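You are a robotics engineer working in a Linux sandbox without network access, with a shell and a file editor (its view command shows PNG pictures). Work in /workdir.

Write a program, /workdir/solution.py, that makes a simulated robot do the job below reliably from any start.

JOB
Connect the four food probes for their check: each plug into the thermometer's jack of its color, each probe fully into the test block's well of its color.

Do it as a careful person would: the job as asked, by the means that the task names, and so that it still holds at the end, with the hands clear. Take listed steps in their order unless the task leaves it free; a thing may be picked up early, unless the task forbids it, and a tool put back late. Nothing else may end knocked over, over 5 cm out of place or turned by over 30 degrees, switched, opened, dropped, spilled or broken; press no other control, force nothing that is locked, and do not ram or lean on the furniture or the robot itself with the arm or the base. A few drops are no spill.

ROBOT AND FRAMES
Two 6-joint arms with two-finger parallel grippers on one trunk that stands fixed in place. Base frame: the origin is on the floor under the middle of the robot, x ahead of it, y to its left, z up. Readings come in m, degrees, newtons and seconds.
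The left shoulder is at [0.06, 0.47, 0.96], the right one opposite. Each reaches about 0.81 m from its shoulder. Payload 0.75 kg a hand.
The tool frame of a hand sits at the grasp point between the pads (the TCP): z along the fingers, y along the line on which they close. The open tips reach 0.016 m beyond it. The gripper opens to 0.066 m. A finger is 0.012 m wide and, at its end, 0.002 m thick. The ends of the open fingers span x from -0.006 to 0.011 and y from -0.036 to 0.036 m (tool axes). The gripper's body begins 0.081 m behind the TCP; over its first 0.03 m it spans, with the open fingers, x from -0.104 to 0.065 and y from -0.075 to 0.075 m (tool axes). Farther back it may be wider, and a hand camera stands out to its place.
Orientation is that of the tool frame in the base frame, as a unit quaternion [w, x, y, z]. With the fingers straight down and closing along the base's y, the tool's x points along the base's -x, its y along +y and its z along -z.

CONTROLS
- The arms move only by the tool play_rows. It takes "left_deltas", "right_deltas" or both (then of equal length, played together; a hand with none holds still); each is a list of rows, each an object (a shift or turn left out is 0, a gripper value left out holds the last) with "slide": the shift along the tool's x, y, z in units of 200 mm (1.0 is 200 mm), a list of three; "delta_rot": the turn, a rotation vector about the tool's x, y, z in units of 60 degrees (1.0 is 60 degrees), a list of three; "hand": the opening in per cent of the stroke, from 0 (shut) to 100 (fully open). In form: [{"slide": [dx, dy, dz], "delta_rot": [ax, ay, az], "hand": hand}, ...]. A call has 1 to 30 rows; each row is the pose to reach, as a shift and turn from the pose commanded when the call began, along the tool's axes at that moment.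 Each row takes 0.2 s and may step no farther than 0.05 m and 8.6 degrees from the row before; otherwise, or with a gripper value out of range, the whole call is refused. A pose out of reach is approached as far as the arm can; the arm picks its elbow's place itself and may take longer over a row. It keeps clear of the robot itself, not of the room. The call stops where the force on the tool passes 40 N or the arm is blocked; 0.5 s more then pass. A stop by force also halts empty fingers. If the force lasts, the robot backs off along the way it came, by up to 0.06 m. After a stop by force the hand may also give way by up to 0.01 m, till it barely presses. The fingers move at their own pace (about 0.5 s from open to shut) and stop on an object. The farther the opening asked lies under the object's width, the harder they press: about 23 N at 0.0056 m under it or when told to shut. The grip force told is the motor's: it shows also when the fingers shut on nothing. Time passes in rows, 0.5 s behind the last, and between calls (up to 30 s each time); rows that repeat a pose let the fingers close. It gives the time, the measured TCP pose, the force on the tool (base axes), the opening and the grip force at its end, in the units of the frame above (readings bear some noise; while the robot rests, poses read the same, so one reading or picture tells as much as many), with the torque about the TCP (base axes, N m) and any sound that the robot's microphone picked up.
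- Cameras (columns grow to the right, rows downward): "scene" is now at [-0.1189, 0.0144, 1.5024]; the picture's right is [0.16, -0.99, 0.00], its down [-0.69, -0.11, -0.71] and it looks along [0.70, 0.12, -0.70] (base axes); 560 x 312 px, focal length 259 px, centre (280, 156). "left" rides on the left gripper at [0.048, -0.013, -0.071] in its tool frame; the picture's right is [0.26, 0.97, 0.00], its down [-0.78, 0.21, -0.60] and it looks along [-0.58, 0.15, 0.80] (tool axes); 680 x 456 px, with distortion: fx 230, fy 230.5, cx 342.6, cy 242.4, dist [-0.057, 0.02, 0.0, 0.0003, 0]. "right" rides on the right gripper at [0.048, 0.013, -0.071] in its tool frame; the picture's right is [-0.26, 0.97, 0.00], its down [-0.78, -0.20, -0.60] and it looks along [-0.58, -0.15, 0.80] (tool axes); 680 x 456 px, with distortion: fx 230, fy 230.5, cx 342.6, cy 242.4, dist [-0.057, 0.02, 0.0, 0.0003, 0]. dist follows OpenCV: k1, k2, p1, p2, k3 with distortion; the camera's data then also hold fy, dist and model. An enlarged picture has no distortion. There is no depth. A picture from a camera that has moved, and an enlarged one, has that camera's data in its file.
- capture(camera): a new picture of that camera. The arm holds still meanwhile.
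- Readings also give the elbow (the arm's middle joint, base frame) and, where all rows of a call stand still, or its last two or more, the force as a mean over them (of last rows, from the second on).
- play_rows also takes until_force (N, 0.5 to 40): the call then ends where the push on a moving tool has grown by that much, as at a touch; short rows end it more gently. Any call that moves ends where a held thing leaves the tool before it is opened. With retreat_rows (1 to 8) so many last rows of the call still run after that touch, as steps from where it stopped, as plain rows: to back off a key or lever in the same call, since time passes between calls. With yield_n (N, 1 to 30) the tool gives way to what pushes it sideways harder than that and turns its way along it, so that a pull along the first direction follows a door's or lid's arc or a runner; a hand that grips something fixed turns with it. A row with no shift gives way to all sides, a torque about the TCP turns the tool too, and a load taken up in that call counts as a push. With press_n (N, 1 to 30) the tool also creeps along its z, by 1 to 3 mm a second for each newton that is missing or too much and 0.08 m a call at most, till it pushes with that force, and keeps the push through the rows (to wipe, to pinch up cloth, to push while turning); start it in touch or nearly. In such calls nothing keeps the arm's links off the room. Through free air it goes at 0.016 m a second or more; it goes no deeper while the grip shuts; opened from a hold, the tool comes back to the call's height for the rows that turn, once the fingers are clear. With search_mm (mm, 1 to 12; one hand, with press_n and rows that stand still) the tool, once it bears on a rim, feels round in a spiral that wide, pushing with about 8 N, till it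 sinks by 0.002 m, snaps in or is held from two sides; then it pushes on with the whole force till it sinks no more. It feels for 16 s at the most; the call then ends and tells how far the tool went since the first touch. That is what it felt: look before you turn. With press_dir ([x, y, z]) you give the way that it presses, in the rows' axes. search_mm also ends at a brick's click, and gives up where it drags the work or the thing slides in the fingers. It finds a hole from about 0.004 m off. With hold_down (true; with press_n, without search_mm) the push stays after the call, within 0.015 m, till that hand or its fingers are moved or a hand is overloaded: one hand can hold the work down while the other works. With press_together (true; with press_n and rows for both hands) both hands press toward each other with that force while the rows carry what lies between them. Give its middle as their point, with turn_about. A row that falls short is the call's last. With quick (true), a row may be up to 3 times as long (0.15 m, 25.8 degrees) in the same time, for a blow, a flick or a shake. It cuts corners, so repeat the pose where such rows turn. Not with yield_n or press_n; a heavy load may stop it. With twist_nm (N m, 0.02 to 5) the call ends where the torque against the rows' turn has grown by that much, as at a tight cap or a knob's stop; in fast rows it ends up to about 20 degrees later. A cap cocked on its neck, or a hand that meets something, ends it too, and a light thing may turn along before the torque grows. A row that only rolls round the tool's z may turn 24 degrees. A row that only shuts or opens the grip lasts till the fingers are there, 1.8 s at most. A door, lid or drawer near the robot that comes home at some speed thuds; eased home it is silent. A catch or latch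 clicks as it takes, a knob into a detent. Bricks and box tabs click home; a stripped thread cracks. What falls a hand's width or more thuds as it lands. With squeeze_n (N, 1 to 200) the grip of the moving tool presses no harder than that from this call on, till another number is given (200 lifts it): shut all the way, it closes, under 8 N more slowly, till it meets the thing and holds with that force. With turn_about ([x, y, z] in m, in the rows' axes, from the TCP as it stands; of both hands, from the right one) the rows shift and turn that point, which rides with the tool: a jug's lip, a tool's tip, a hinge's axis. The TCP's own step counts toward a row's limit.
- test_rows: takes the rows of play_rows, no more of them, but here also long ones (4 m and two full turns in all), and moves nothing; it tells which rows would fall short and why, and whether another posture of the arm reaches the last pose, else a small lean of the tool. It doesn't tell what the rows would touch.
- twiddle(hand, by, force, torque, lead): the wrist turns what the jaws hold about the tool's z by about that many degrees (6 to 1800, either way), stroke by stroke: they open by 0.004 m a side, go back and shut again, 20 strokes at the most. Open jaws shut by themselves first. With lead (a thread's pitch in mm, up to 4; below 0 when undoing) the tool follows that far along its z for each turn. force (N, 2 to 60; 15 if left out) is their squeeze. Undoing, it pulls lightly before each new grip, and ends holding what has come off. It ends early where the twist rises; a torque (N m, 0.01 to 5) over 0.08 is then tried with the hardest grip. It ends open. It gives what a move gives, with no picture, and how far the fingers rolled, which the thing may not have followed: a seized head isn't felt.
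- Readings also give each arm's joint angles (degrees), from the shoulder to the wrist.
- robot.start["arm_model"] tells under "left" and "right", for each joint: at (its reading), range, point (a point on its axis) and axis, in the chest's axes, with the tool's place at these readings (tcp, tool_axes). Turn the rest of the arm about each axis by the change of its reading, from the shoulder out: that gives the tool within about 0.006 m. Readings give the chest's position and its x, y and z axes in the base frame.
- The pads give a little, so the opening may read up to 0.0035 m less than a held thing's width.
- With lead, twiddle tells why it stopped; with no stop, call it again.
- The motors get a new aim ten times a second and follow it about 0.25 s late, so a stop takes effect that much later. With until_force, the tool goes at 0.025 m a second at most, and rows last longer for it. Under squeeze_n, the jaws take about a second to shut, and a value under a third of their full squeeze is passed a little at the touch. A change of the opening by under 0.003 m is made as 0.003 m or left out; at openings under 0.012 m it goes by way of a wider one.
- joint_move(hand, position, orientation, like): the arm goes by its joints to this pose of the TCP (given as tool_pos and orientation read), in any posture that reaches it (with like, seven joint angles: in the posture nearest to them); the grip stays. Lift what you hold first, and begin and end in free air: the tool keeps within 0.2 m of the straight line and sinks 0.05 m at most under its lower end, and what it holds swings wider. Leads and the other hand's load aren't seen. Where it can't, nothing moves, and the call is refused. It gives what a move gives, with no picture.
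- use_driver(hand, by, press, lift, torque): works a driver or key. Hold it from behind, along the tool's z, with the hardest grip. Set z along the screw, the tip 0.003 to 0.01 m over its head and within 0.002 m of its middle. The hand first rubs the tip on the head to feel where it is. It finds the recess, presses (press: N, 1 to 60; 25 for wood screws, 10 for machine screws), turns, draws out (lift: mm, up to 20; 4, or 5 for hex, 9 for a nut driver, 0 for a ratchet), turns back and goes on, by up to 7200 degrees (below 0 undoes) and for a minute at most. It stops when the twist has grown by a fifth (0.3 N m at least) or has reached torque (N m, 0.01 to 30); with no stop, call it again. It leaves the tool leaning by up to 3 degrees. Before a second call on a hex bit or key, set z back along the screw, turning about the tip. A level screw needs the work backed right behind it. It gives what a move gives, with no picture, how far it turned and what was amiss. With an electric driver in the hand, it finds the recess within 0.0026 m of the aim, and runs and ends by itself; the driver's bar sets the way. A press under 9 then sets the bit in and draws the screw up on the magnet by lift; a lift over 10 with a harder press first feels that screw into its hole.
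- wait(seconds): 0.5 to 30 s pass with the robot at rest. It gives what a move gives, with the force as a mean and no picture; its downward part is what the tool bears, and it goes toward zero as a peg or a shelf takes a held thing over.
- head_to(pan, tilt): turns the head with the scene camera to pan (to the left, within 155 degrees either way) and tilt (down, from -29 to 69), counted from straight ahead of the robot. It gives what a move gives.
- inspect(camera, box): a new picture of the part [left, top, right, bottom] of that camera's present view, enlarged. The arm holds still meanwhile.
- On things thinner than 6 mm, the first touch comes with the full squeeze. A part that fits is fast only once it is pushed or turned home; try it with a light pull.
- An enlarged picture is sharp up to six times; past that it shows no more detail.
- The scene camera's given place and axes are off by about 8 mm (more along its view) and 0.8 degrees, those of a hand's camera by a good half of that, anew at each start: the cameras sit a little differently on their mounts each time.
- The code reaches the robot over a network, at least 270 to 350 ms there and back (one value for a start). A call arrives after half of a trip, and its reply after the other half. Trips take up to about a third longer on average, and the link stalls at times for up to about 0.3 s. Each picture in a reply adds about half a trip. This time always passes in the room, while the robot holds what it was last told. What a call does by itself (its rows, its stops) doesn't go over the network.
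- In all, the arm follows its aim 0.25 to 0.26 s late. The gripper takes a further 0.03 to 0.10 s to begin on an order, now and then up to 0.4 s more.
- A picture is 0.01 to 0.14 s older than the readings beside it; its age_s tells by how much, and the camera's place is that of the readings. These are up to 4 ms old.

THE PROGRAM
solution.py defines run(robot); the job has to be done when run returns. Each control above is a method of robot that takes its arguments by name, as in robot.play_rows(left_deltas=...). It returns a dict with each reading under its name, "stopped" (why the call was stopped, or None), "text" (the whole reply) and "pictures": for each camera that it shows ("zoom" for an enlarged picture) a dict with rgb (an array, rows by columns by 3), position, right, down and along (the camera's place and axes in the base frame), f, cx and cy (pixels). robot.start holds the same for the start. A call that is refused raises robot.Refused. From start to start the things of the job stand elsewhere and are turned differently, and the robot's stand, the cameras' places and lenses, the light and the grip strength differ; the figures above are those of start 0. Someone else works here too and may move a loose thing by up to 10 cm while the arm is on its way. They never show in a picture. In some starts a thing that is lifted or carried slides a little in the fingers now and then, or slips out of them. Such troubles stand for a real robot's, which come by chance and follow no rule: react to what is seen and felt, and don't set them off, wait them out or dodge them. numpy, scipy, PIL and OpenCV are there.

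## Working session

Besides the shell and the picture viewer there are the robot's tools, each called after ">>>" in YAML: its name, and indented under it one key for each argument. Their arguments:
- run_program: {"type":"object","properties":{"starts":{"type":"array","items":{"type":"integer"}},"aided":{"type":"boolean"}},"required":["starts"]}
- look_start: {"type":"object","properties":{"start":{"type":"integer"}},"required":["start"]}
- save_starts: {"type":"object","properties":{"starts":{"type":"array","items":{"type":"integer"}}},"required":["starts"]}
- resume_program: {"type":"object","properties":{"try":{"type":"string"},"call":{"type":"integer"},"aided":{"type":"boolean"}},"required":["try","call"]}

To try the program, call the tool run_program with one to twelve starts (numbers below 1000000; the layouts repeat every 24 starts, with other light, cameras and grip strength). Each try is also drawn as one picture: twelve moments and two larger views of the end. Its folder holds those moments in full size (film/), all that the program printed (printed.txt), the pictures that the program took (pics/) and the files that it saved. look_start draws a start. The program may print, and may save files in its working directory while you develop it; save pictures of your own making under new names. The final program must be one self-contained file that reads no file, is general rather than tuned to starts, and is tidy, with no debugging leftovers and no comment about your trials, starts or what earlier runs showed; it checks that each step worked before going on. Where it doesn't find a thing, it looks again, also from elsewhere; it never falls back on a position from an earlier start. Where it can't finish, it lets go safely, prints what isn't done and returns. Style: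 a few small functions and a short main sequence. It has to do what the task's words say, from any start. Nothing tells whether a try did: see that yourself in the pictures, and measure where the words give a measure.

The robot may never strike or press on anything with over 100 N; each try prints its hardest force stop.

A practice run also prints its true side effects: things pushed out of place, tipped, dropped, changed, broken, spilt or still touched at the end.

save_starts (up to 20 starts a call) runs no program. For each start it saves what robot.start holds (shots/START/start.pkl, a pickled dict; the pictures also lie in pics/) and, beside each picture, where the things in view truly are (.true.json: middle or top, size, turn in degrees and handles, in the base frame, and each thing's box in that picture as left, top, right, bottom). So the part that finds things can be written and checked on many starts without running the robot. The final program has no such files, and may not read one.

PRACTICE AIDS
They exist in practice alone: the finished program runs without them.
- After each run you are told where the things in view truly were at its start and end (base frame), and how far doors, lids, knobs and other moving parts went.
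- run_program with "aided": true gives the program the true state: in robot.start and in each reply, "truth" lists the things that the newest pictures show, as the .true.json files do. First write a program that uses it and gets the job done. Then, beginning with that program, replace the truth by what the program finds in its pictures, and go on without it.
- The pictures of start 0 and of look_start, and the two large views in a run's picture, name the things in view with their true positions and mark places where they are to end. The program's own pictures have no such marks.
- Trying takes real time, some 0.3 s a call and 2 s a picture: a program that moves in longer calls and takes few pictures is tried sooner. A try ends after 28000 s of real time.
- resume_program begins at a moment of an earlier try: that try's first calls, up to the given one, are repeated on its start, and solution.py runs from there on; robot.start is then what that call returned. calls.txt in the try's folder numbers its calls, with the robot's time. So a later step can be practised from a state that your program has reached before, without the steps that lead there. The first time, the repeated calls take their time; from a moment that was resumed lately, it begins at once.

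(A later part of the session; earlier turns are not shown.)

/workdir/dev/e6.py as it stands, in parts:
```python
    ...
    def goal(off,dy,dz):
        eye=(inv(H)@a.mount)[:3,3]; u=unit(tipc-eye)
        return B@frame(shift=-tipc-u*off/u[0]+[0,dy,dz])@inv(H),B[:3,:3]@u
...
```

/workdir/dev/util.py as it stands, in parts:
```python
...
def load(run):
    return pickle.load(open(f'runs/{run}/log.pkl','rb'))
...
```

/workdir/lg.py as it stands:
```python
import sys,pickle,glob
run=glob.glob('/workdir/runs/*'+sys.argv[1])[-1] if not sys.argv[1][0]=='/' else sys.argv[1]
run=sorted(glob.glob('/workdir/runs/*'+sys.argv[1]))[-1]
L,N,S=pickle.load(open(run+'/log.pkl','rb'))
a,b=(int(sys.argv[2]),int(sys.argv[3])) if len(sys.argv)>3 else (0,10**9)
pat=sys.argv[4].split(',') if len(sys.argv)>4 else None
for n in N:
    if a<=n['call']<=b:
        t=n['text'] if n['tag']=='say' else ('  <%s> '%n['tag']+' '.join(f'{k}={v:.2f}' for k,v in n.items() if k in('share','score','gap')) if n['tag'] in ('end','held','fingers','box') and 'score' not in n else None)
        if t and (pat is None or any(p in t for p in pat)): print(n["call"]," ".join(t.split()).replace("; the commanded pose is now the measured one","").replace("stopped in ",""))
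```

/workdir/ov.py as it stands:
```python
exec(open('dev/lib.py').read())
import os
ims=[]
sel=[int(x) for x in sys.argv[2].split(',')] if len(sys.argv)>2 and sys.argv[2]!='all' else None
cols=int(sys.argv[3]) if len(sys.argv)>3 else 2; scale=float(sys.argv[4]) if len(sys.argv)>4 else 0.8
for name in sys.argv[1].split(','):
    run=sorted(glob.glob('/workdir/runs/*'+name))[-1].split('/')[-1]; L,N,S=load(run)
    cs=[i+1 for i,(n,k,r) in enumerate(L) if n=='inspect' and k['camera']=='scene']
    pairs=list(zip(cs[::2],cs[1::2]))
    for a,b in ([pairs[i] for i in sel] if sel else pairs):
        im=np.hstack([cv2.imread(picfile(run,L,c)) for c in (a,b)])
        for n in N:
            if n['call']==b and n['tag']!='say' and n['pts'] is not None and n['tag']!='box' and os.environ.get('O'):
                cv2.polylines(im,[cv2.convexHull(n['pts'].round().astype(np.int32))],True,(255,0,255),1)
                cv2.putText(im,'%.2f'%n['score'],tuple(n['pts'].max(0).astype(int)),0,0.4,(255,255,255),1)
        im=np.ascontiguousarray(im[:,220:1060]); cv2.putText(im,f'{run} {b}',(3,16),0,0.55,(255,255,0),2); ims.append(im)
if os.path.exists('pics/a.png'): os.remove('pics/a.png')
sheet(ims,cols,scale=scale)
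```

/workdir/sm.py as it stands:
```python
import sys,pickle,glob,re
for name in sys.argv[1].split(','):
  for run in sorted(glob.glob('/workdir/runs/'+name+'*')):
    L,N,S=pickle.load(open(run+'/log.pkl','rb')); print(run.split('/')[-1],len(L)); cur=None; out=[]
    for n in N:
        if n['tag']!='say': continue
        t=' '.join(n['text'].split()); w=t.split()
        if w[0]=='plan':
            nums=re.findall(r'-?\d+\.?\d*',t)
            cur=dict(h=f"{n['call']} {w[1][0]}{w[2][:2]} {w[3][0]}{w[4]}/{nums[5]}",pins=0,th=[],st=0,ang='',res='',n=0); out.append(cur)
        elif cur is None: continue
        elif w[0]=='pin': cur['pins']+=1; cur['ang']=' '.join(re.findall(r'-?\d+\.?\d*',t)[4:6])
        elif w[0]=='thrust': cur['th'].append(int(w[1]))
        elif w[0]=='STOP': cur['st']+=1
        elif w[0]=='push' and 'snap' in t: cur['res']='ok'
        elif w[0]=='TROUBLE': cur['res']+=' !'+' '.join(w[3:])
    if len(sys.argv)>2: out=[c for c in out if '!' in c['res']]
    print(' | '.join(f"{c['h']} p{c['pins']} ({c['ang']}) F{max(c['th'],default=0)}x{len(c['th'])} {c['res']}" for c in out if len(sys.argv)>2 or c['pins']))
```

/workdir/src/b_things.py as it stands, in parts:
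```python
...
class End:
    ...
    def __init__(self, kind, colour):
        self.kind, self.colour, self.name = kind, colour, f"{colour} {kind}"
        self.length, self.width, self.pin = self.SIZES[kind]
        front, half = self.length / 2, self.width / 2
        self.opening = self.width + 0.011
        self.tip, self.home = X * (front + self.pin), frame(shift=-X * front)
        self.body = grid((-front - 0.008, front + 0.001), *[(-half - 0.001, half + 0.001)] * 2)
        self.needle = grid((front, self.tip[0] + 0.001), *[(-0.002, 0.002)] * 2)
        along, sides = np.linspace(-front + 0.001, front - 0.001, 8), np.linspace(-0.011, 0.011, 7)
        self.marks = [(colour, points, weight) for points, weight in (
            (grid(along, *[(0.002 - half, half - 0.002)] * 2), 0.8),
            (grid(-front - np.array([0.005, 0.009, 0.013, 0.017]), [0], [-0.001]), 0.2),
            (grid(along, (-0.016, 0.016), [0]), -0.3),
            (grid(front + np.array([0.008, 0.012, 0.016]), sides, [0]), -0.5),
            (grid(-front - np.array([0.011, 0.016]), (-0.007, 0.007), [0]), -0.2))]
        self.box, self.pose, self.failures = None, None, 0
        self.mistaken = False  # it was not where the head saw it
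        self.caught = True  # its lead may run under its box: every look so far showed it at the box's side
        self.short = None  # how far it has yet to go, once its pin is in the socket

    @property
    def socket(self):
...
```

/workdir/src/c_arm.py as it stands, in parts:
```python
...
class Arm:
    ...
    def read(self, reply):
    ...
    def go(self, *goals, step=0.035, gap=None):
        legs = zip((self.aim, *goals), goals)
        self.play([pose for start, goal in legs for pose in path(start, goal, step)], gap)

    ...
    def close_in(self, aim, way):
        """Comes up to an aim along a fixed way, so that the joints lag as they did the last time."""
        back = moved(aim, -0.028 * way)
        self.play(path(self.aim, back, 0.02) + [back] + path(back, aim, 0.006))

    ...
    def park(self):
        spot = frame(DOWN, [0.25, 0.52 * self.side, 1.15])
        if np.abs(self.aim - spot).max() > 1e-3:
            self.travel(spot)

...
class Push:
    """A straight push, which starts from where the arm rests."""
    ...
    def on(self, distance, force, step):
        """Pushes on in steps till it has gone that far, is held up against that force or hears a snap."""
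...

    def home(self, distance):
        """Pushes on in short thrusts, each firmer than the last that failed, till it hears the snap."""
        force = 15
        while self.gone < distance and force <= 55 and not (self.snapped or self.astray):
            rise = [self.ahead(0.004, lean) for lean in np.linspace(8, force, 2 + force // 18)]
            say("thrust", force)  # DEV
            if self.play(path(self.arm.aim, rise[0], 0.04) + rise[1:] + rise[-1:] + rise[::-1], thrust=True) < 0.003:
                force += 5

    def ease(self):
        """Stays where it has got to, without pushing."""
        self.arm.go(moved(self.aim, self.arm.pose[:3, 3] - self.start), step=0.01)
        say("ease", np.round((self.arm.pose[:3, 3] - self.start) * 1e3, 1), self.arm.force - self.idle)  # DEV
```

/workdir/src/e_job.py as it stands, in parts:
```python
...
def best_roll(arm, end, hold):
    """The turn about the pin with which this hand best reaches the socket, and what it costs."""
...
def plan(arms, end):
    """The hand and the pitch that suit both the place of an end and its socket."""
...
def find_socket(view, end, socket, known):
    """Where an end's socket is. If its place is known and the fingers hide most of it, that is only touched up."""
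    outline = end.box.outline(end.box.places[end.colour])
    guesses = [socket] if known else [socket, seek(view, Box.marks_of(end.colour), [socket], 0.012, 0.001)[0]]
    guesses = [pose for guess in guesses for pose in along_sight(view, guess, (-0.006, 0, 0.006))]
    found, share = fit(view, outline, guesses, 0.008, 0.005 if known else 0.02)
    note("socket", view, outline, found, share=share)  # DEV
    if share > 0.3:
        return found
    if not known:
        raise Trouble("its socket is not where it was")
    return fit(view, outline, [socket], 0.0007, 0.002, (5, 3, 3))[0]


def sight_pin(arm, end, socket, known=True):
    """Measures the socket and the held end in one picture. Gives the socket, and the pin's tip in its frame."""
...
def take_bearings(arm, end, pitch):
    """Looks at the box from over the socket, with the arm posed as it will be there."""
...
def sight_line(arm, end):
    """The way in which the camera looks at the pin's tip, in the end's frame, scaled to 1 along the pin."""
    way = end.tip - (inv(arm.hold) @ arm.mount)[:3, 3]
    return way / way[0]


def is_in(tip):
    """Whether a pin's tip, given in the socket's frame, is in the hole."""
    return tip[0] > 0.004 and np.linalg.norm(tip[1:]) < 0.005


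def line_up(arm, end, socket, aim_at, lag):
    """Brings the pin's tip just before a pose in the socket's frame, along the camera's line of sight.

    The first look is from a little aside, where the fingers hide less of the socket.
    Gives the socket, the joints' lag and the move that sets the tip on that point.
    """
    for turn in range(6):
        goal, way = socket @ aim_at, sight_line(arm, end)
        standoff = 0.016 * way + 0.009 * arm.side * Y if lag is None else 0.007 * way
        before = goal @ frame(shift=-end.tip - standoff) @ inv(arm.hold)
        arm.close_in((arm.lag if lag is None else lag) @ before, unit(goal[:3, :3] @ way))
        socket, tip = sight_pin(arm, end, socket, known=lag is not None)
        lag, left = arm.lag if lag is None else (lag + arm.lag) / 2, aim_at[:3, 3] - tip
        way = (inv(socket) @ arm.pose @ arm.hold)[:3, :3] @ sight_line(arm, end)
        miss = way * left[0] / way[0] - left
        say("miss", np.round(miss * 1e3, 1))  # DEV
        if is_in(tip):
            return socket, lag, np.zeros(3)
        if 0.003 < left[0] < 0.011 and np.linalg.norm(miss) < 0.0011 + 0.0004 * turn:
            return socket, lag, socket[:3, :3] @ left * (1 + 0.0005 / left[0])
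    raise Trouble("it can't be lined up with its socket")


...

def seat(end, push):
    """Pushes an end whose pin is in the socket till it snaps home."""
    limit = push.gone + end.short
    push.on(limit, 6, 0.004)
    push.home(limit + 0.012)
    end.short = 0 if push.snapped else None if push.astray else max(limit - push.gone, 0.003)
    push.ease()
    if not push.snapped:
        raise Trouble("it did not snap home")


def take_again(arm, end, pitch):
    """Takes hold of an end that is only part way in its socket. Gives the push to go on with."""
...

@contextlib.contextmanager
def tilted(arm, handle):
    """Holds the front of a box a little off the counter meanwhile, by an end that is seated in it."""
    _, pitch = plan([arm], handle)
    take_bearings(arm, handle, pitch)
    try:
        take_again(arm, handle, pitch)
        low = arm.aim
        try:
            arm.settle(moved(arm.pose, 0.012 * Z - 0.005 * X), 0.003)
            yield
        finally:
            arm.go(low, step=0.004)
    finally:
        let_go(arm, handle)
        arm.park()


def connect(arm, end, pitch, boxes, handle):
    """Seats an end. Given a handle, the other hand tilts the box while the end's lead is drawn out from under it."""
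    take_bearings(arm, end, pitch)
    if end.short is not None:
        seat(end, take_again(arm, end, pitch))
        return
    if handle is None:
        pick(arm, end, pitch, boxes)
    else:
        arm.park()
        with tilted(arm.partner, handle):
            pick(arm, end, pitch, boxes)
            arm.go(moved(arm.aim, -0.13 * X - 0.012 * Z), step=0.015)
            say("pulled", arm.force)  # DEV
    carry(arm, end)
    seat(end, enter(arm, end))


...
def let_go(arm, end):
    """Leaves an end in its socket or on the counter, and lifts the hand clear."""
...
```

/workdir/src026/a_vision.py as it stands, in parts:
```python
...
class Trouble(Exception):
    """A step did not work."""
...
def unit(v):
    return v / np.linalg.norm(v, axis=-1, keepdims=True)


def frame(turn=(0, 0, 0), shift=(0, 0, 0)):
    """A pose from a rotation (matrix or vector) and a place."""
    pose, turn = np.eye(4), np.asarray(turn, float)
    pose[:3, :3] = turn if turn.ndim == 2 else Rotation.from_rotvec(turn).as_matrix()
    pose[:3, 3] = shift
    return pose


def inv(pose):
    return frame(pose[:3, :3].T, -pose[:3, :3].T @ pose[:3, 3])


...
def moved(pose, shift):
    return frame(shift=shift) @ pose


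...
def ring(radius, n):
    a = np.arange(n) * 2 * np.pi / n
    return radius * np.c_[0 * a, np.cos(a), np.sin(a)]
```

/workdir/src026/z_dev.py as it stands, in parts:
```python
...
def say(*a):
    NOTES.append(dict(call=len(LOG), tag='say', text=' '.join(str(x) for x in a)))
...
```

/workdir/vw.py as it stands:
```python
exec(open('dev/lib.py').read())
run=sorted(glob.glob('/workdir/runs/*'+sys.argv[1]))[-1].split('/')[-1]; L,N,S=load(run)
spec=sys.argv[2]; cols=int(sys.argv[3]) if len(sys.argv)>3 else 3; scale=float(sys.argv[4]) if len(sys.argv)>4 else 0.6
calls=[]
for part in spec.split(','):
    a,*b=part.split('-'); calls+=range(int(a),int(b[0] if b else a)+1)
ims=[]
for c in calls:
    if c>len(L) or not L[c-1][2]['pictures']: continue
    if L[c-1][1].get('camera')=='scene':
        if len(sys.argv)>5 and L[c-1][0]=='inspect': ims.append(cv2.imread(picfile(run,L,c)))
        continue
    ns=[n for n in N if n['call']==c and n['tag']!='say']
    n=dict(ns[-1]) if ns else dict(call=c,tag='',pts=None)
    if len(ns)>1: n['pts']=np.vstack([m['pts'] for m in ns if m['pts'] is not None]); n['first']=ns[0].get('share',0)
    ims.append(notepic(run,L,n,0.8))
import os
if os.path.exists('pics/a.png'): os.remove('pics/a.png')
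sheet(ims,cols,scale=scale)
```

```bash
cd /workdir; python3 - <<'E'
def sub(f,a,b):
    s=open(f).read(); assert s.count(a)==1,(f,a,s.count(a)); open(f,'w').write(s.replace(a,b))
c,e,m,t='src/c_arm.py','src/e_job.py','src/f_main.py','src/b_things.py'
sub(e,"    if share > 0.3:\n        return found","    if share > 0.52:\n        return found")
s=open(e).read()
a=s.index('def line_up('); b=s.index('def seat(')
s=s[:a]+'''def hover(arm, end, goal, lag, back):
    """Brings the pin's tip to so far before a goal, along the camera's line of sight."""
    way = sight_line(arm, end)
    before = goal @ frame(shift=-end.tip - back * way) @ inv(arm.hold)
    arm.close_in(lag @ before, unit(goal[:3, :3] @ way))


def spot_socket(arm, end, roll):
    """Measures the socket from a little aside, where the fingers hide less of it."""
    for aside in (0.009, 0.018, 0.027):
        hover(arm, end, end.socket @ moved(roll, -aside * arm.side * Y), arm.lag, 0.012 + aside / 2)
        with contextlib.suppress(Trouble):
            return sight_pin(arm, end, end.socket, known=False)[0]
    raise Trouble("its socket does not show")


def line_up(arm, end, socket, aim_at, lag):
    """Brings the pin's tip just before a pose in the socket's frame.

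    Gives the socket, the joints' lag and the move that sets the tip on that point.
    """
    for turn in range(6):
        hover(arm, end, socket @ aim_at, lag, 0.007)
        socket, tip = sight_pin(arm, end, socket)
        lag, left = (lag + arm.lag) / 2, aim_at[:3, 3] - tip
        way = (inv(socket) @ arm.pose @ arm.hold)[:3, :3] @ sight_line(arm, end)
        miss = way * left[0] / way[0] - left
        say("miss", np.round(miss * 1e3, 1))  # DEV
        if is_in(tip):
            return socket, lag, np.zeros(3)
        if 0.003 < left[0] < 0.011 and np.linalg.norm(miss) < 0.0015 + 0.0004 * turn:
            return socket, lag, socket[:3, :3] @ left * (1 + 0.0005 / left[0])
    raise Trouble("it can't be lined up with its socket")


def enter(arm, end):
    """Feeds the pin of a held end into its socket. Gives the push that is under way."""
    roll, bias = best_roll(arm, end, arm.hold)[0], 0.0007 * arm.side * Y
    socket, lag = spot_socket(arm, end, roll), arm.lag
    for aside in np.vstack([np.zeros((3, 3)), ring(0.001, 4)]):
        socket, lag, way = line_up(arm, end, socket, moved(roll, bias + aside), lag)
        arm.go(moved(arm.aim, way), step=0.003)
        push = Push(arm, socket[:3, 0])
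        push.on(0.007, 8, 0.002)
        socket, tip = sight_pin(arm, end, socket)
        if push.snapped or is_in(tip):
            end.short = max(end.pin - tip[0], 0.003)
            return push
        bias = bias - 0.4 * np.clip(tip * [0, 1, 1], -0.002, 0.002)
        push.ease()
        arm.go(moved(arm.aim, 0.008 * Z - push.way * (push.gone + 0.014)), step=0.006)
    raise Trouble("its pin does not find the hole")


'''+s[b:]
a=s.index('@contextlib.contextmanager'); b=s.index('def connect(')
s=s[:a]+'''@contextlib.contextmanager
def tilted(arm, handle):
    """Holds the front of a box a little off the counter by an end that is seated in it, then presses that home again."""
    _, pitch = plan([arm], handle)
    take_bearings(arm, handle, pitch)
    try:
        push, lift = take_again(arm, handle, pitch), Push(arm, Z)
        try:
            lift.on(0.006, 10, 0.003)
            yield
        finally:
            arm.go(lift.aim, step=0.006)
            push.on(0.01, 6, 0.004)
            push.home(0.02, handle.force + 5)
            push.ease()
    finally:
        let_go(arm, handle)
        arm.park()


'''+s[b:]
open(e,'w').write(s)
sub(e,"    push.home(limit + 0.012)\n","    end.force = push.home(limit + 0.012)\n")
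sub(c,'''    def home(self, distance):
        """Pushes on in short thrusts, each firmer than the last that failed, till it hears the snap."""
        force = 15
        while self.gone < distance and force <= 55 and''','''    def home(self, distance, most=55):
        """Pushes on in short thrusts, each firmer than the last that failed, till it hears the snap. Gives the force."""
        force = 15
        while self.gone < distance and force <= min(most, 55) and''')
sub(c,'''                force += 5

''','''                force += 5
        return force

''')
sub(t,"        self.short = None  # how far it has yet to go, once its pin is in the socket\n","        self.short = None  # how far it has yet to go, once its pin is in the socket\n        self.force = 0  # the thrust that took it home\n")
E
./build.sh
```

```text
(no output)
```

>>> run_program:
  starts: [103,104,106,107,108,110]

```text
start 103: the program ran to its end; ended at 606 s after 390 calls; force stops 0; side effects: none; picture: runs/033_start103/film.png
truly, at the start (base frame, m): yellow lead middle [0.299, -0.092, 0.913]; yellow plug middle [0.298, 0.158, 0.916], turned -70.0 degrees; yellow probe middle [0.301, -0.368, 0.917], turned -149.0 degrees; blue lead middle [0.323, 0.014, 0.913]; blue plug middle [0.302, 0.264, 0.916], turned -77.0 degrees; blue probe middle [0.347, -0.261, 0.917], turned -149.0 degrees; red lead middle [0.392, -0.039, 0.913]; red plug middle [0.392, 0.211, 0.916], turned -115.0 degrees; red probe middle [0.39, -0.315, 0.917], turned -41.0 degrees; green lead middle [0.46, 0.041, 0.913]; green plug middle [0.482, 0.29, 0.916], turned -110.0 degrees; green probe middle [0.439, -0.234, 0.917], turned 34.0 degrees; test block middle [0.514, -0.225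, 0.938], turned -92.0 degrees; bench thermometer middle [0.513, 0.083, 0.939], turned -92.0 degrees; pomegranate middle [0.65, -0.195, 0.954], turned -90.0 degrees; measuring jug middle [0.675, -0.06, 0.982], turned 20.0 degrees
truly, at the end (base frame, m): yellow lead middle [0.379, -0.084, 0.931]; yellow plug middle [0.474, 0.103, 0.94], turned -90.0 degrees; yellow probe middle [0.478, -0.281, 0.94], turned 88.0 degrees; blue lead middle [0.349, -0.103, 0.922]; blue plug middle [0.474, 0.031, 0.94], turned 85.0 degrees; blue probe middle [0.478, -0.246, 0.94], turned 135.0 degrees; red lead middle [0.37, -0.034, 0.92]; red plug middle [0.474, 0.139, 0.94], turned -78.0 degrees; red probe middle [0.478, -0.21, 0.94], turned -116.0 degrees; green lead middle [0.356, -0.07, 0.926]; green plug middle [0.474, 0.067, 0.94], turned -78.0 degrees; green probe middle [0.478, -0.174, 0.94], turned 128.0 degrees; test block middle [0.524, -0.228, 0.938], turned -90.0 degrees
truly, parts that move: steel roll-top box lid turns from 0 (shut) to 78 (open) degrees: -0 at the start, -0 to -0 on the way, -0 at the end
All plugs and probes are seated.

start 104: the program ran to its end; ended at 730 s after 485 calls; force stops 0; side effects: none; picture: runs/033_start104/film.png
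truly, at the start (base frame, m): yellow lead middle [0.271, 0.116, 0.913]; yellow plug middle [0.271, 0.366, 0.916], turned -71.0 degrees; yellow probe middle [0.272, -0.161, 0.917], turned -150.0 degrees; blue lead middle [0.314, 0.068, 0.913]; blue plug middle [0.317, 0.318, 0.916], turned -82.0 degrees; blue probe middle [0.31, -0.208, 0.917], turned -176.0 degrees; red lead middle [0.335, -0.06, 0.913]; red plug middle [0.354, 0.19, 0.916], turned 94.0 degrees; red probe middle [0.312, -0.335, 0.917], turned 38.0 degrees; green lead middle [0.412, 0.024, 0.913]; green plug middle [0.418, 0.272, 0.918], turned -92.0 degrees; green probe middle [0.403, -0.252, 0.917], turned -148.0 degrees; bench thermometer middle [0.448, 0.111, 0.939], turned -79.0 degrees; test block middle [0.467, -0.132, 0.938], turned -89.0 degrees; pomegranate middle [0.6, -0.145, 0.954], turned -90.0 degrees; measuring jug middle [0.625, -0.01, 0.982], turned 20.0 degrees
truly, at the end (base frame, m): yellow lead middle [0.31, -0.016, 0.923]; yellow plug middle [0.424, 0.145, 0.94], turned 30.0 degrees; yellow probe middle [0.427, -0.185, 0.94], turned 159.0 degrees; blue lead middle [0.324, -0.061, 0.925]; blue plug middle [0.424, 0.073, 0.94], turned 85.0 degrees; blue probe middle [0.428, -0.15, 0.94], turned -158.0 degrees; red lead middle [0.304, 0.037, 0.92]; red plug middle [0.424, 0.181, 0.94], turned -77.0 degrees; red probe middle [0.428, -0.114, 0.94], turned -180.0 degrees; green lead middle [0.356, 0.044, 0.928]; green plug middle [0.423, 0.109, 0.94], turned -179.0 degrees; green probe middle [0.428, -0.078, 0.94], turned -90.0 degrees
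truly, parts that move: steel roll-top box lid turns from 0 (shut) to 78 (open) degrees: -0 at the start, -0 to -0 on the way, -0 at the end
blue probe: it did not snap home
All plugs and probes are seated.

start 106: the program ran to its end; ended at 949 s after 622 calls; force stops 0; side effects: none; picture: runs/033_start106/film.png
truly, at the start (base frame, m): yellow lead middle [0.368, -0.142, 0.914]; yellow plug middle [0.415, 0.103, 0.917], turned -102.0 degrees; yellow probe middle [0.336, -0.416, 0.917], turned 161.0 degrees; blue lead middle [0.371, 0.094, 0.913]; blue plug middle [0.388, 0.343, 0.916], turned -67.0 degrees; blue probe middle [0.346, -0.181, 0.917], turned -174.0 degrees; red lead middle [0.396, -0.071, 0.913]; red plug middle [0.396, 0.179, 0.916], turned 82.0 degrees; red probe middle [0.396, -0.348, 0.917], turned 70.0 degrees; green lead middle [0.438, -0.003, 0.913]; green plug middle [0.445, 0.247, 0.916], turned -64.0 degrees; green probe middle [0.43, -0.28, 0.917], turned -104.0 degrees; test block middle [0.498, -0.205, 0.938], turned -91.0 degrees; bench thermometer middle [0.495, 0.046, 0.938], turned -95.0 degrees; pomegranate middle [0.65, -0.195, 0.954], turned -90.0 degrees; measuring jug middle [0.675, -0.06, 0.982], turned 20.0 degrees
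truly, at the end (base frame, m): yellow lead middle [0.358, -0.092, 0.923]; yellow plug middle [0.474, 0.061, 0.94], turned -91.0 degrees; yellow probe middle [0.478, -0.26, 0.94], turned -155.0 degrees; blue lead middle [0.341, -0.098, 0.923]; blue plug middle [0.472, -0.011, 0.94], turned -89.0 degrees; blue probe middle [0.478, -0.224, 0.94], turned -109.0 degrees; red lead middle [0.362, -0.056, 0.92]; red plug middle [0.474, 0.097, 0.94], turned -79.0 degrees; red probe middle [0.478, -0.189, 0.94], turned -92.0 degrees; green lead middle [0.362, -0.079, 0.922]; green plug middle [0.474, 0.025, 0.94], turned -78.0 degrees; green probe middle [0.478, -0.153, 0.94], turned -90.0 degrees
truly, parts that move: steel roll-top box lid turns from 0 (shut) to 78 (open) degrees: -0 at the start, -0 to -0 on the way, -0 at the end; salt mill head turns from 0 (shut) to 360 (open) degrees: 0 at the start, 0 to 0 on the way, 0 at the end
blue plug: something lies in the fingers' way
green probe: something lies in the fingers' way
green probe: something lies in the fingers' way
red probe: something lies in the fingers' way
red probe: something lies in the fingers' way
blue probe: something lies in the fingers' way
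yellow probe: something lies in the fingers' way
yellow probe: something lies in the fingers' way
green probe: something lies in the fingers' way
green probe: something lies in the fingers' way
yellow probe: something lies in the fingers' way
yellow probe: something lies in the fingers' way
yellow probe: something lies in the fingers' way
All plugs and probes are seated.

start 107: the program ran to its end; ended at 545 s after 377 calls; force stops 0; side effects: none; picture: runs/033_start107/film.png
truly, at the start (base frame, m): yellow lead middle [0.256, 0.137, 0.913]; yellow plug middle [0.251, 0.387, 0.916], turned -70.0 degrees; yellow probe middle [0.262, -0.139, 0.917], turned -148.0 degrees; blue lead middle [0.3, 0.016, 0.913]; blue plug middle [0.315, 0.265, 0.917], turned -97.0 degrees; blue probe middle [0.298, -0.26, 0.917], turned 3.0 degrees; red lead middle [0.314, 0.097, 0.913]; red plug middle [0.297, 0.346, 0.916], turned -158.0 degrees; red probe middle [0.332, -0.179, 0.917], turned 58.0 degrees; green lead middle [0.372, 0.104, 0.913]; green plug middle [0.377, 0.354, 0.916], turned -64.0 degrees; green probe middle [0.366, -0.172, 0.917], turned -104.0 degrees; bench thermometer middle [0.455, 0.134, 0.938], turned -84.0 degrees; measuring jug middle [0.625, 0.04, 0.982], turned 20.0 degrees; test block middle [0.463, -0.137, 0.938], turned -86.0 degrees; utensil crock middle [0.65, -0.3, 0.99], turned -90.0 degrees
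truly, at the end (base frame, m): yellow lead middle [0.314, -0.014, 0.929]; yellow plug middle [0.424, 0.156, 0.94], turned -47.0 degrees; yellow probe middle [0.428, -0.188, 0.94], turned 105.0 degrees; blue lead middle [0.291, -0.027, 0.923]; blue plug middle [0.424, 0.084, 0.94], turned 2.0 degrees; blue probe middle [0.428, -0.152, 0.94], turned 160.0 degrees; red lead middle [0.308, 0.044, 0.922]; red plug middle [0.424, 0.192, 0.94], turned -37.0 degrees; red probe middle [0.428, -0.116, 0.94], turned 128.0 degrees; green lead middle [0.293, 0.007, 0.923]; green plug middle [0.424, 0.121, 0.94], turned -35.0 degrees; green probe middle [0.428, -0.08, 0.94], turned 140.0 degrees
truly, parts that move: steel roll-top box lid turns from 0 (shut) to 78 (open) degrees: -0 at the start, -0 to -0 on the way, -0 at the end
All plugs and probes are seated.

start 108: the program ran to its end; ended at 624 s after 390 calls; force stops 0; side effects: none; picture: runs/033_start108/film.png
truly, at the start (base frame, m): yellow lead middle [0.294, -0.025, 0.913]; yellow plug middle [0.292, 0.225, 0.916], turned -70.0 degrees; yellow probe middle [0.295, -0.302, 0.917], turned -149.0 degrees; blue lead middle [0.392, 0.057, 0.913]; blue plug middle [0.423, 0.305, 0.916], turned -108.0 degrees; blue probe middle [0.364, -0.217, 0.917], turned -163.0 degrees; red lead middle [0.389, -0.093, 0.914]; red plug middle [0.371, 0.156, 0.916], turned -96.0 degrees; red probe middle [0.391, -0.369, 0.917], turned -2.0 degrees; green lead middle [0.416, -0.024, 0.913]; green plug middle [0.398, 0.225, 0.917], turned -83.0 degrees; green probe middle [0.423, -0.3, 0.917], turned -89.0 degrees; bench thermometer middle [0.495, 0.058, 0.938], turned -82.0 degrees; test block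 middle [0.51, -0.236, 0.938], turned -93.0 degrees; measuring jug middle [0.675, -0.06, 0.982], turned 20.0 degrees; pomegranate middle [0.65, -0.195, 0.954], turned -90.0 degrees
truly, at the end (base frame, m): yellow lead middle [0.377, -0.101, 0.93]; yellow plug middle [0.473, 0.085, 0.94], turned -75.0 degrees; yellow probe middle [0.478, -0.292, 0.94], turned -135.0 degrees; blue lead middle [0.36, -0.092, 0.921]; blue plug middle [0.474, 0.013, 0.94], turned -90.0 degrees; blue probe middle [0.478, -0.256, 0.94], turned -115.0 degrees; red lead middle [0.367, -0.047, 0.922]; red plug middle [0.474, 0.121, 0.94], turned -83.0 degrees; red probe middle [0.478, -0.22, 0.94], turned -111.0 degrees; green lead middle [0.342, -0.064, 0.922]; green plug middle [0.473, 0.049, 0.94], turned -87.0 degrees; green probe middle [0.478, -0.184, 0.94], turned -115.0 degrees
truly, parts that move: steel roll-top box lid turns from 0 (shut) to 78 (open) degrees: -0 at the start, -0 to -0 on the way, -0 at the end
All plugs and probes are seated.

start 110: the program ran to its end; ended at 413 s after 270 calls; force stops 1, the hardest at 40 N; side effects: none; picture: runs/033_start110/film.png
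truly, at the start (base frame, m): yellow lead middle [0.303, -0.089, 0.913]; yellow plug middle [0.307, 0.161, 0.916], turned -72.0 degrees; yellow probe middle [0.299, -0.365, 0.917], turned -151.0 degrees; blue lead middle [0.378, 0.002, 0.913]; blue plug middle [0.401, 0.251, 0.916], turned 34.0 degrees; blue probe middle [0.354, -0.273, 0.917], turned 99.0 degrees; red lead middle [0.395, -0.07, 0.913]; red plug middle [0.372, 0.179, 0.917], turned -76.0 degrees; red probe middle [0.396, -0.346, 0.917], turned -90.0 degrees; green lead middle [0.434, -0.038, 0.913]; green plug middle [0.433, 0.212, 0.916], turned -62.0 degrees; green probe middle [0.434, -0.314, 0.917], turned -103.0 degrees; bench thermometer middle [0.506, 0.078, 0.938], turned -82.0 degrees; test block middle [0.505, -0.227, 0.938], turned -93.0 degrees; pomegranate middle [0.65, -0.195, 0.954], turned -90.0 degrees; measuring jug middle [0.675, -0.06, 0.982], turned 20.0 degrees
truly, at the end (base frame, m): yellow lead middle [0.278, -0.152, 0.911]; yellow plug middle [0.432, -0.009, 0.94], turned 148.0 degrees; yellow probe middle [0.307, -0.344, 0.917], turned 178.0 degrees; blue lead middle [0.341, -0.168, 0.922]; blue plug middle [0.497, -0.039, 0.94], turned -21.0 degrees; blue probe middle [0.352, -0.379, 0.917], turned -139.0 degrees; red lead middle [0.325, -0.229, 0.922]; red plug middle [0.399, 0.007, 0.94], turned 76.0 degrees; red probe middle [0.275, -0.494, 0.917], turned -175.0 degrees; green lead middle [0.458, -0.123, 0.917]; green plug middle [0.464, -0.024, 0.94], turned 148.0 degrees; green probe middle [0.415, -0.348, 0.917], turned 159.0 degrees
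truly, parts that move: steel roll-top box lid turns from 0 (shut) to 78 (open) degrees: -0 at the start, -0 to -0 on the way, -0 at the end
green probe: stopped in row 3 (right hand): the force on the tool passed its limit at 40 N (the readings are from after the stop); the commanded pose is now the measured one
the thermometer and the test block are not both in sight
Not connected: blue plug, green probe, red probe, blue probe, yellow probe
```

```bash
cd /workdir; python3 sm.py 033_start106,033_start110 | cut -c1-900; python3 lg.py 033_start106 0 9999 "settle,TROU,lean,plan" | grep -B4 TROU | cut -c1-150 | head -70;  python3 lg.py 033_start106 50 110 "push,thrust,ease" | cut -c1-150
```

```text
033_start106 622
57 bpl l12/-15. p3 (0. -0.4) F20x2 ok | 99 gpl l15/-5. p5 (-0.7 -0.7) F20x3 ok | 149 ypl l12/0. p3 (0.4 -0.6) F20x2 ok | 191 rpl l12/0. p3 (0. -0.) F15x2 ok | 343 bpr r12/0. p3 (-0.2 -0.5) F20x5 ok | 450 rpr r12/0. p3 (-0.2 -0.3) F20x4 ok | 520 gpr r12/0. p4 (-0.4 0.1) F25x6 ok | 580 ypr r12/0. p4 (-0.4 -0.2) F15x5 ok
033_start110 270
32 bpl l15/-5. p4 (0.2 0.1) F25x3 ok | 75 gpl l12/0. p3 (-1.8 0.1) F25x3 ok | 113 ypl l12/0. p3 (0. 0.) F15x2 ok | 148 rpl l12/0. p4 (-0.2 -0.1) F15x1 ok
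13 settle [0.7 0.5 0.3] [-0. -0.1 -0.1] [-2.5 1.7 0.3]
41 plan blue plug left 15 13 [0. 0. 0.] [-10. 0. 0.] at [-93.5 294.2 -23.5] [ 0. 0. 86.7]
46 lean [0. 0. 0.] [0. 0. 0.]
49 settle [-0.6 -1.5 -4.4] [ 0.6 -0.1 0.8] [-4.3 -0.2 18.8]
52 TROUBLE blue plug something lies in the fingers' way
--
239 settle [-1.1 -0.8 -0.3] [-0.3 -0.2 -0.2] [-0.6 0.6 1.7]
263 plan green probe right 12 0 [0. 0. 0.] [0. 0. 0.] at [ -55. -116.8 -23. ] [ -0. -0. -108.3]
268 lean [0. 0. 0.] [0. 0. 0.]
271 settle [ 0.9 5.1 -14. ] [-1.1 1.2 0.6] [ 3.1 -0.1 23.7]
274 TROUBLE green probe something lies in the fingers' way
279 plan green probe right 12 0 [0. 0. 0.] [0. 0. 0.] at [ -56.2 -120.7 -23. ] [ -0. -0. -108.3]
284 lean [0. 0. 0.] [0. 0. 0.]
287 settle [ -1.7 6.1 -13.1] [-1. 0.8 0.6] [ 2.2 1.4 21.8]
290 TROUBLE green probe something lies in the fingers' way
295 plan red probe right 12 0 [0. 0. 0.] [0. 0. 0.] at [ -85.3 -121.2 -23. ] [ -0. -0. -90.3]
300 lean [0. 0. 0.] [0. 0. 0.]
303 settle [ -2.5 7.7 -12.5] [-1.4 0.2 1.2] [ 1.4 1.5 24. ]
306 TROUBLE red probe something lies in the fingers' way
311 plan red probe right 12 0 [0. 0. 0.] [0. 0. 0.] at [ -85.9 -121. -23. ] [ -0. -0. -90.3]
316 lean [0. 0. 0.] [0. 0. 0.]
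319 settle [ -2.1 6.8 -14.5] [-2.3 0.2 1.2] [-1.8 0.6 28.3]
322 TROUBLE red probe something lies in the fingers' way
327 plan blue probe right 12 0 [0. 0. 0.] [0. 0. 0.] at [-151.9 -2.5 -23. ] [ 0. 0. -30.3]
332 lean [0. 0. 0.] [0. 0. 0.]
335 settle [ 2.2 6. -11.4] [-1.2 -0.2 0.2] [-6.1 -2.2 22.4]
338 TROUBLE blue probe something lies in the fingers' way
--
351 settle [ 1. 2.4 -6.2] [-0.9 -0.2 0.1] [-2.3 0.1 15.2]
386 plan yellow probe right 12 0 [0. 0. 0.] [0. 0. 0.] at [-137.9 -156.6 -23. ] [ -0. -0. -99.2]
391 lean [0. 0. 0.] [0. 0. 0.]
394 settle [ -2.6 7.6 -12. ] [-1.1 0.5 1.1] [ 1.1 -0.4 32.1]
397 TROUBLE yellow probe something lies in the fingers' way
402 plan yellow probe right 12 0 [0. 0. 0.] [0. 0. 0.] at [-136.5 -157.6 -23. ] [ -0. -0. -96.2]
407 lean [0. 0. 0.] [0. 0. 0.]
410 settle [ -1.2 7.8 -12.7] [-1.5 0.3 1.1] [ 1.8 1.2 32.2]
413 TROUBLE yellow probe something lies in the fingers' way
418 plan green probe right 12 0 [0. 0. 0.] [0. 0. 0.] at [ -55.6 -122.4 -23. ] [ -0. -0. -105.2]
423 lean [0. 0. 0.] [0. 0. 0.]
426 settle [ -1.1 6. -12.8] [-1.2 0.7 0.6] [ 2.3 1. 24.1]
429 TROUBLE green probe something lies in the fingers' way
434 plan green probe right 12 0 [0. 0. 0.] [0. 0. 0.] at [ -56.5 -123.4 -23. ] [ -0. -0. -105.2]
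439 lean [0. 0. 0.] [0. 0. 0.]
442 settle [ -1.4 5.7 -12.8] [-1.2 0.7 0.9] [ 2.2 -0.9 23.3]
445 TROUBLE green probe something lies in the fingers' way
--
458 settle [-0.9 2.5 -2.8] [-0.4 0.1 0.7] [-0.5 0.8 11.9]
488 plan yellow probe right 12 0 [0. 0. 0.] [0. 0. 0.] at [-134.9 -156.6 -23. ] [ -0. -0. -96.2]
493 lean [0. 0. 0.] [0. 0. 0.]
496 settle [ -3.6 8.6 -11.9] [-1.2 0.1 0.7] [-1.8 -0.7 32.2]
499 TROUBLE yellow probe something lies in the fingers' way
504 plan yellow probe right 12 0 [0. 0. 0.] [0. 0. 0.] at [-134.9 -155.4 -23. ] [ -0. -0. -93.2]
509 lean [0. 0. 0.] [0. 0. 0.]
512 settle [ -3.2 7.5 -12.3] [-1.9 0. 0.7] [ 0.3 -0.7 33. ]
515 TROUBLE yellow probe something lies in the fingers' way
--
529 settle [-1.3 2.7 -1.3] [-0.4 -0.2 0.7] [ 3.1 1. 11.9]
564 plan yellow probe right 12 0 [0. 0. 0.] [0. 0. 0.] at [-134.4 -150.3 -23. ] [ 0. 0. -84.2]
569 lean [0. 0. 0.] [0. 0. 0.]
572 settle [ -1.6 6.8 -12.9] [-1.8 0.6 1. ] [ 1.6 1.4 32.3]
575 TROUBLE yellow probe something lies in the fingers' way
78 push [ 2. -0.2 -1.5] [-0.8 -1.7 -1.3] 0.044
79 push [ 3.6 -0.1 -0.7] [-1.5 -0.5 -2. ] 0.043
80 push [ 4.1 0. -0.9] [-2.4 -0.2 -1.8] 0.042
81 push [ 5.3 0. -0.9] [-4.3 -0.5 -1.1] 0.042
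82 push [ 5.5 0. -0.8] [-6.1 -0.7 -1.8] 0.041
83 push [ 5.9 0.6 -1. ] [-5.9 -1.4 -1.8] 0.041
84 push [ 9.7 0.5 -1.2] [-1.2 -7.8 4.2] 0.04
86 push [ 9.5 -0.3 -0.8] [-5.4 4.1 1.2] 0.037
87 push [ 9.8 -0.1 -0.8] [-2.5 -2. 3.2] 0.037
88 push [ 9.8 0.1 -0.8] [-10. 3.3 -0.2] 0.037
88 thrust 15
89 push [12.1 -0.2 -2.2] [-1.9 -8.6 6.2] 0.037
89 thrust 20
90 push [14.9 0. -2.2] [-7.4 -3.4 0.8] snap 0.035
91 ease [14.7 -1. -2.2] [ 2.1 -4.6 8.6]
```

```bash
cd /workdir; python3 lg.py 033_start110 215 270 | cut -c1-170; O=1 python3 ov.py 033_start110 0,4,5,6,7 3 0.75; cp pics/a.png pics/b.png; python3 vw.py 033_start110 236-255 4 0.6
```

```text
216 <box> share=0.98
216 box [-2.8 12.1 0.2] [1.5 1.1 3.3] offset [11. 6. 1.] skew [0. 0. 0.] [ 2.4 -4.4 -4. ] 0.83
219 <end> share=0.91
219 end [ 9.2 -18.2 -5. ] [-7.4 -7.9 -0. ]
219 crowd [-0.005 0.007 -0.016 0.001 -0.011] [0.01, 0.0, 0.01, 0.0, 0.01]
219 lean [0. 0. 0.] [0. 0. 0.]
221 <end> share=0.87
221 end [-2.3 7.4 2.5] [-7.9 -2.9 -2. ]
221 crowd [-0.005 0.007 -0.016 0.001 -0.011] [0.0, 0.0, 0.0, 0.0, 0.0]
222 STOP row 3 (right hand): the force on the tool passed its limit at 40 N (the readings are from after the stop) 0.025 [-0.5 -1.5 2.1]
225 TROUBLE green probe row 3 (right hand): the force on the tool passed its limit at 40 N (the readings are from after the stop)
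234 rest plug -0.047 False
236 <box> share=0.94
236 box [ 7.9 -17.3 -0.6] [-0.3 -0.9 8.6] offset [-6. 27. 3.] skew [0. 0. 0.] [ 7.6 -3.7 2.8] 0.68
238 settle [-6.9 3.1 -1.6] [-0.1 -0.7 -0.2] [1.4 0.6 2. ]
239 settle [0.5 1.6 2. ] [-0.1 -0.1 0.3] [1.6 0.2 1.6]
241 push [1.3 1.6 1.1] [-7.4 -7.3 2. ] 0.133
242 push [1.5 1.8 1.2] [-8.8 -5.2 1.9] 0.132
243 push [2.1 1.7 1.1] [-11.7 -6.7 5. ] 0.132
244 push [2.4 1.7 1.2] [-15.6 -8.1 4. ] 0.131
245 push [2.9 2.1 1.5] [-16.1 -5.6 4.4] 0.13
246 push [ 38. -23.5 2.2] [ 4. 3.5 -4. ] 0.13
247 push [ 56.4 -13.9 -3.3] [ 4.2 0.2 -4.1] 0.109
248 push [68.4 -8.6 -4.2] [ 0.9 -0.3 -4.4] 0.097
249 push [71. -3.2 -7. ] [-4.6 -2.6 -3.5] 0.088
250 push [72.6 -2.2 -6.1] [-13. -6.2 -1.1] 0.086
251 push [72.8 -1.8 -6.1] [-19.4 -11.9 -1. ] 0.085
252 ease [ 71.6 -2. -10.8] [-7.9 -4.1 4.5]
```

View /workdir/pics/b.png

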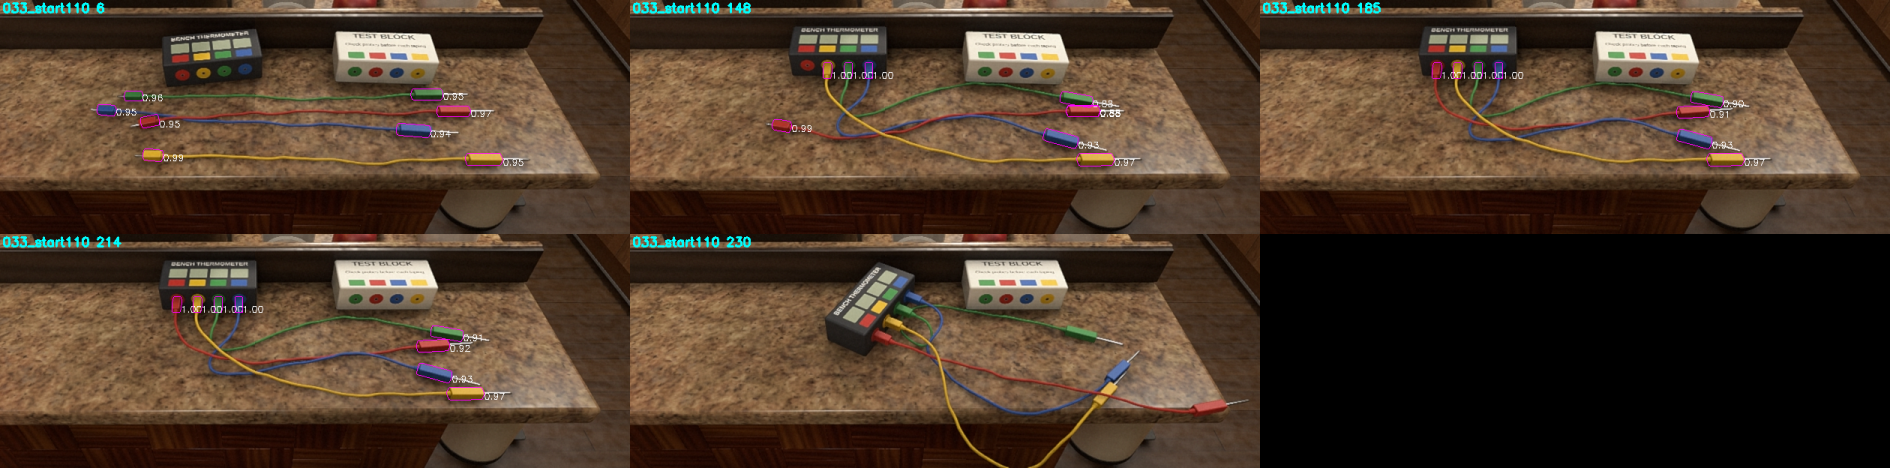

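View /workdir/pics/a.png

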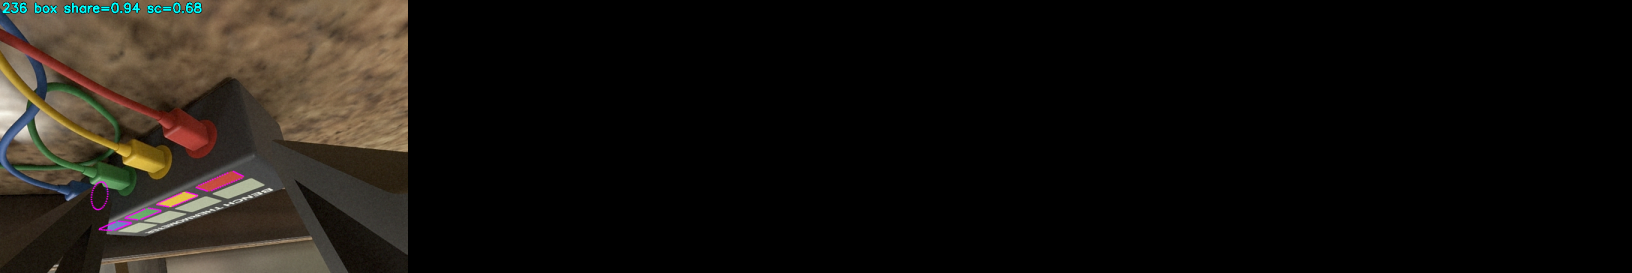

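```bash
cd /workdir; python3 lg.py 033_start106 228 272 "fingers,box,end,settle" | cut -c1-170; python3 lg.py 033_start106 343 356 "box,end,settle,hold,tips,gap" | cut -c1-170; python3 lg.py 033_start110 185 200 "fingers,box" | cut -c1-170; python3 vw.py 033_start106 228-240,265,268,270,391,393,350,354 4 0.6; cp pics/a.png pics/b.png;  python3 vw.py 033_start110 187-192,216,219,221 4 0.6; python3 - <<'E'
import pickle,numpy as np
L,N,S=pickle.load(open(f'/workdir/runs/033_start110/log.pkl','rb'))
for c in range(220,227):
    r=L[c-1][2]
    if 'right_tool_pos' in r: print(c,r['right_tool_pos'],r['right_ft_force'],r['right_finger_gap'],r.get('heard'))
E
```

```text
234 <fingers> share=0.99
236 <box> share=0.96
236 box [ 2.4 4. 11.6] [-3.5 -3.8 4.9] offset [-0. 1. -6.] skew [0. 0. 0.] [-0.5 2.4 6.7] 0.57
238 settle [-4.4 2. -5.3] [-0.5 -1.2 0.2] [0. 1.2 2.7]
239 settle [-1.1 -0.8 -0.3] [-0.3 -0.2 -0.2] [-0.6 0.6 1.7]
265 <box> share=0.99
265 box [ 4.6 -14.5 -1.7] [-2. -2.2 -4.1] offset [-6. 8. -0.] skew [0. 0. 0.] [-3.4 4.4 3.1] 0.61
268 <end> share=0.92
268 end [14.3 8.1 4.4] [1.7 6.2 0.4]
270 <end> share=0.92
270 end [ 3.8 -6.5 -6.8] [ 8.6 -1. 1. ]
271 settle [ 0.9 5.1 -14. ] [-1.1 1.2 0.6] [ 3.1 -0.1 23.7]
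345 <box> share=0.98
345 box [ 0.2 -0.2 -0. ] [-0. 0. -0.1] offset [-7. 9. -2.] skew [0. 0. 0.] [-3.4 4.1 3.6] 0.79
348 <end> share=0.89
348 end [-4.1 4.1 -2.2] [ 1.5 -3.1 -1.1]
350 <end> share=0.77
350 end [ 2.8 -6.1 -5.4] [-13.8 -1. 0.5]
351 settle [ 1. 2.4 -6.2] [-0.9 -0.2 0.1] [-2.3 0.1 15.2]
352 gap 0.013
354 <held> share=0.77 gap=13.00
354 hold [-6.3 4.5 7.5] [-0. -0.2 0.7] foreign 0.0
354 tips 5.8 -6.1
187 <fingers> share=0.96
189 <box> share=0.98
189 box [-12.6 -15.9 -9.5] [ 3.3 4.6 -5.2] offset [ 8. 13. 3.] skew [0. 0. 0.] [ 0.4 -3.1 -7. ] 0.58
220 [0.4095, -0.3258, 0.9452] [1.5, -0.3, 1.8] 0.0249 None
222 [0.4166, -0.325, 0.9347] [-0.5, -1.5, 2.1] 0.025 None
223 [0.4166, -0.325, 0.935] [0.3, 0.9, 0.1] 0.0249 None
224 [0.4155, -0.3194, 0.9643] [0.7, -0.2, -3.5] 0.0249 None
225 [0.3888, -0.3195, 1.0364] [0.7, 1.0, -2.9] 0.0656 None
226 [0.2364, -0.5273, 1.1447] [0.5, -0.2, -3.0] 0.0656 thud
```

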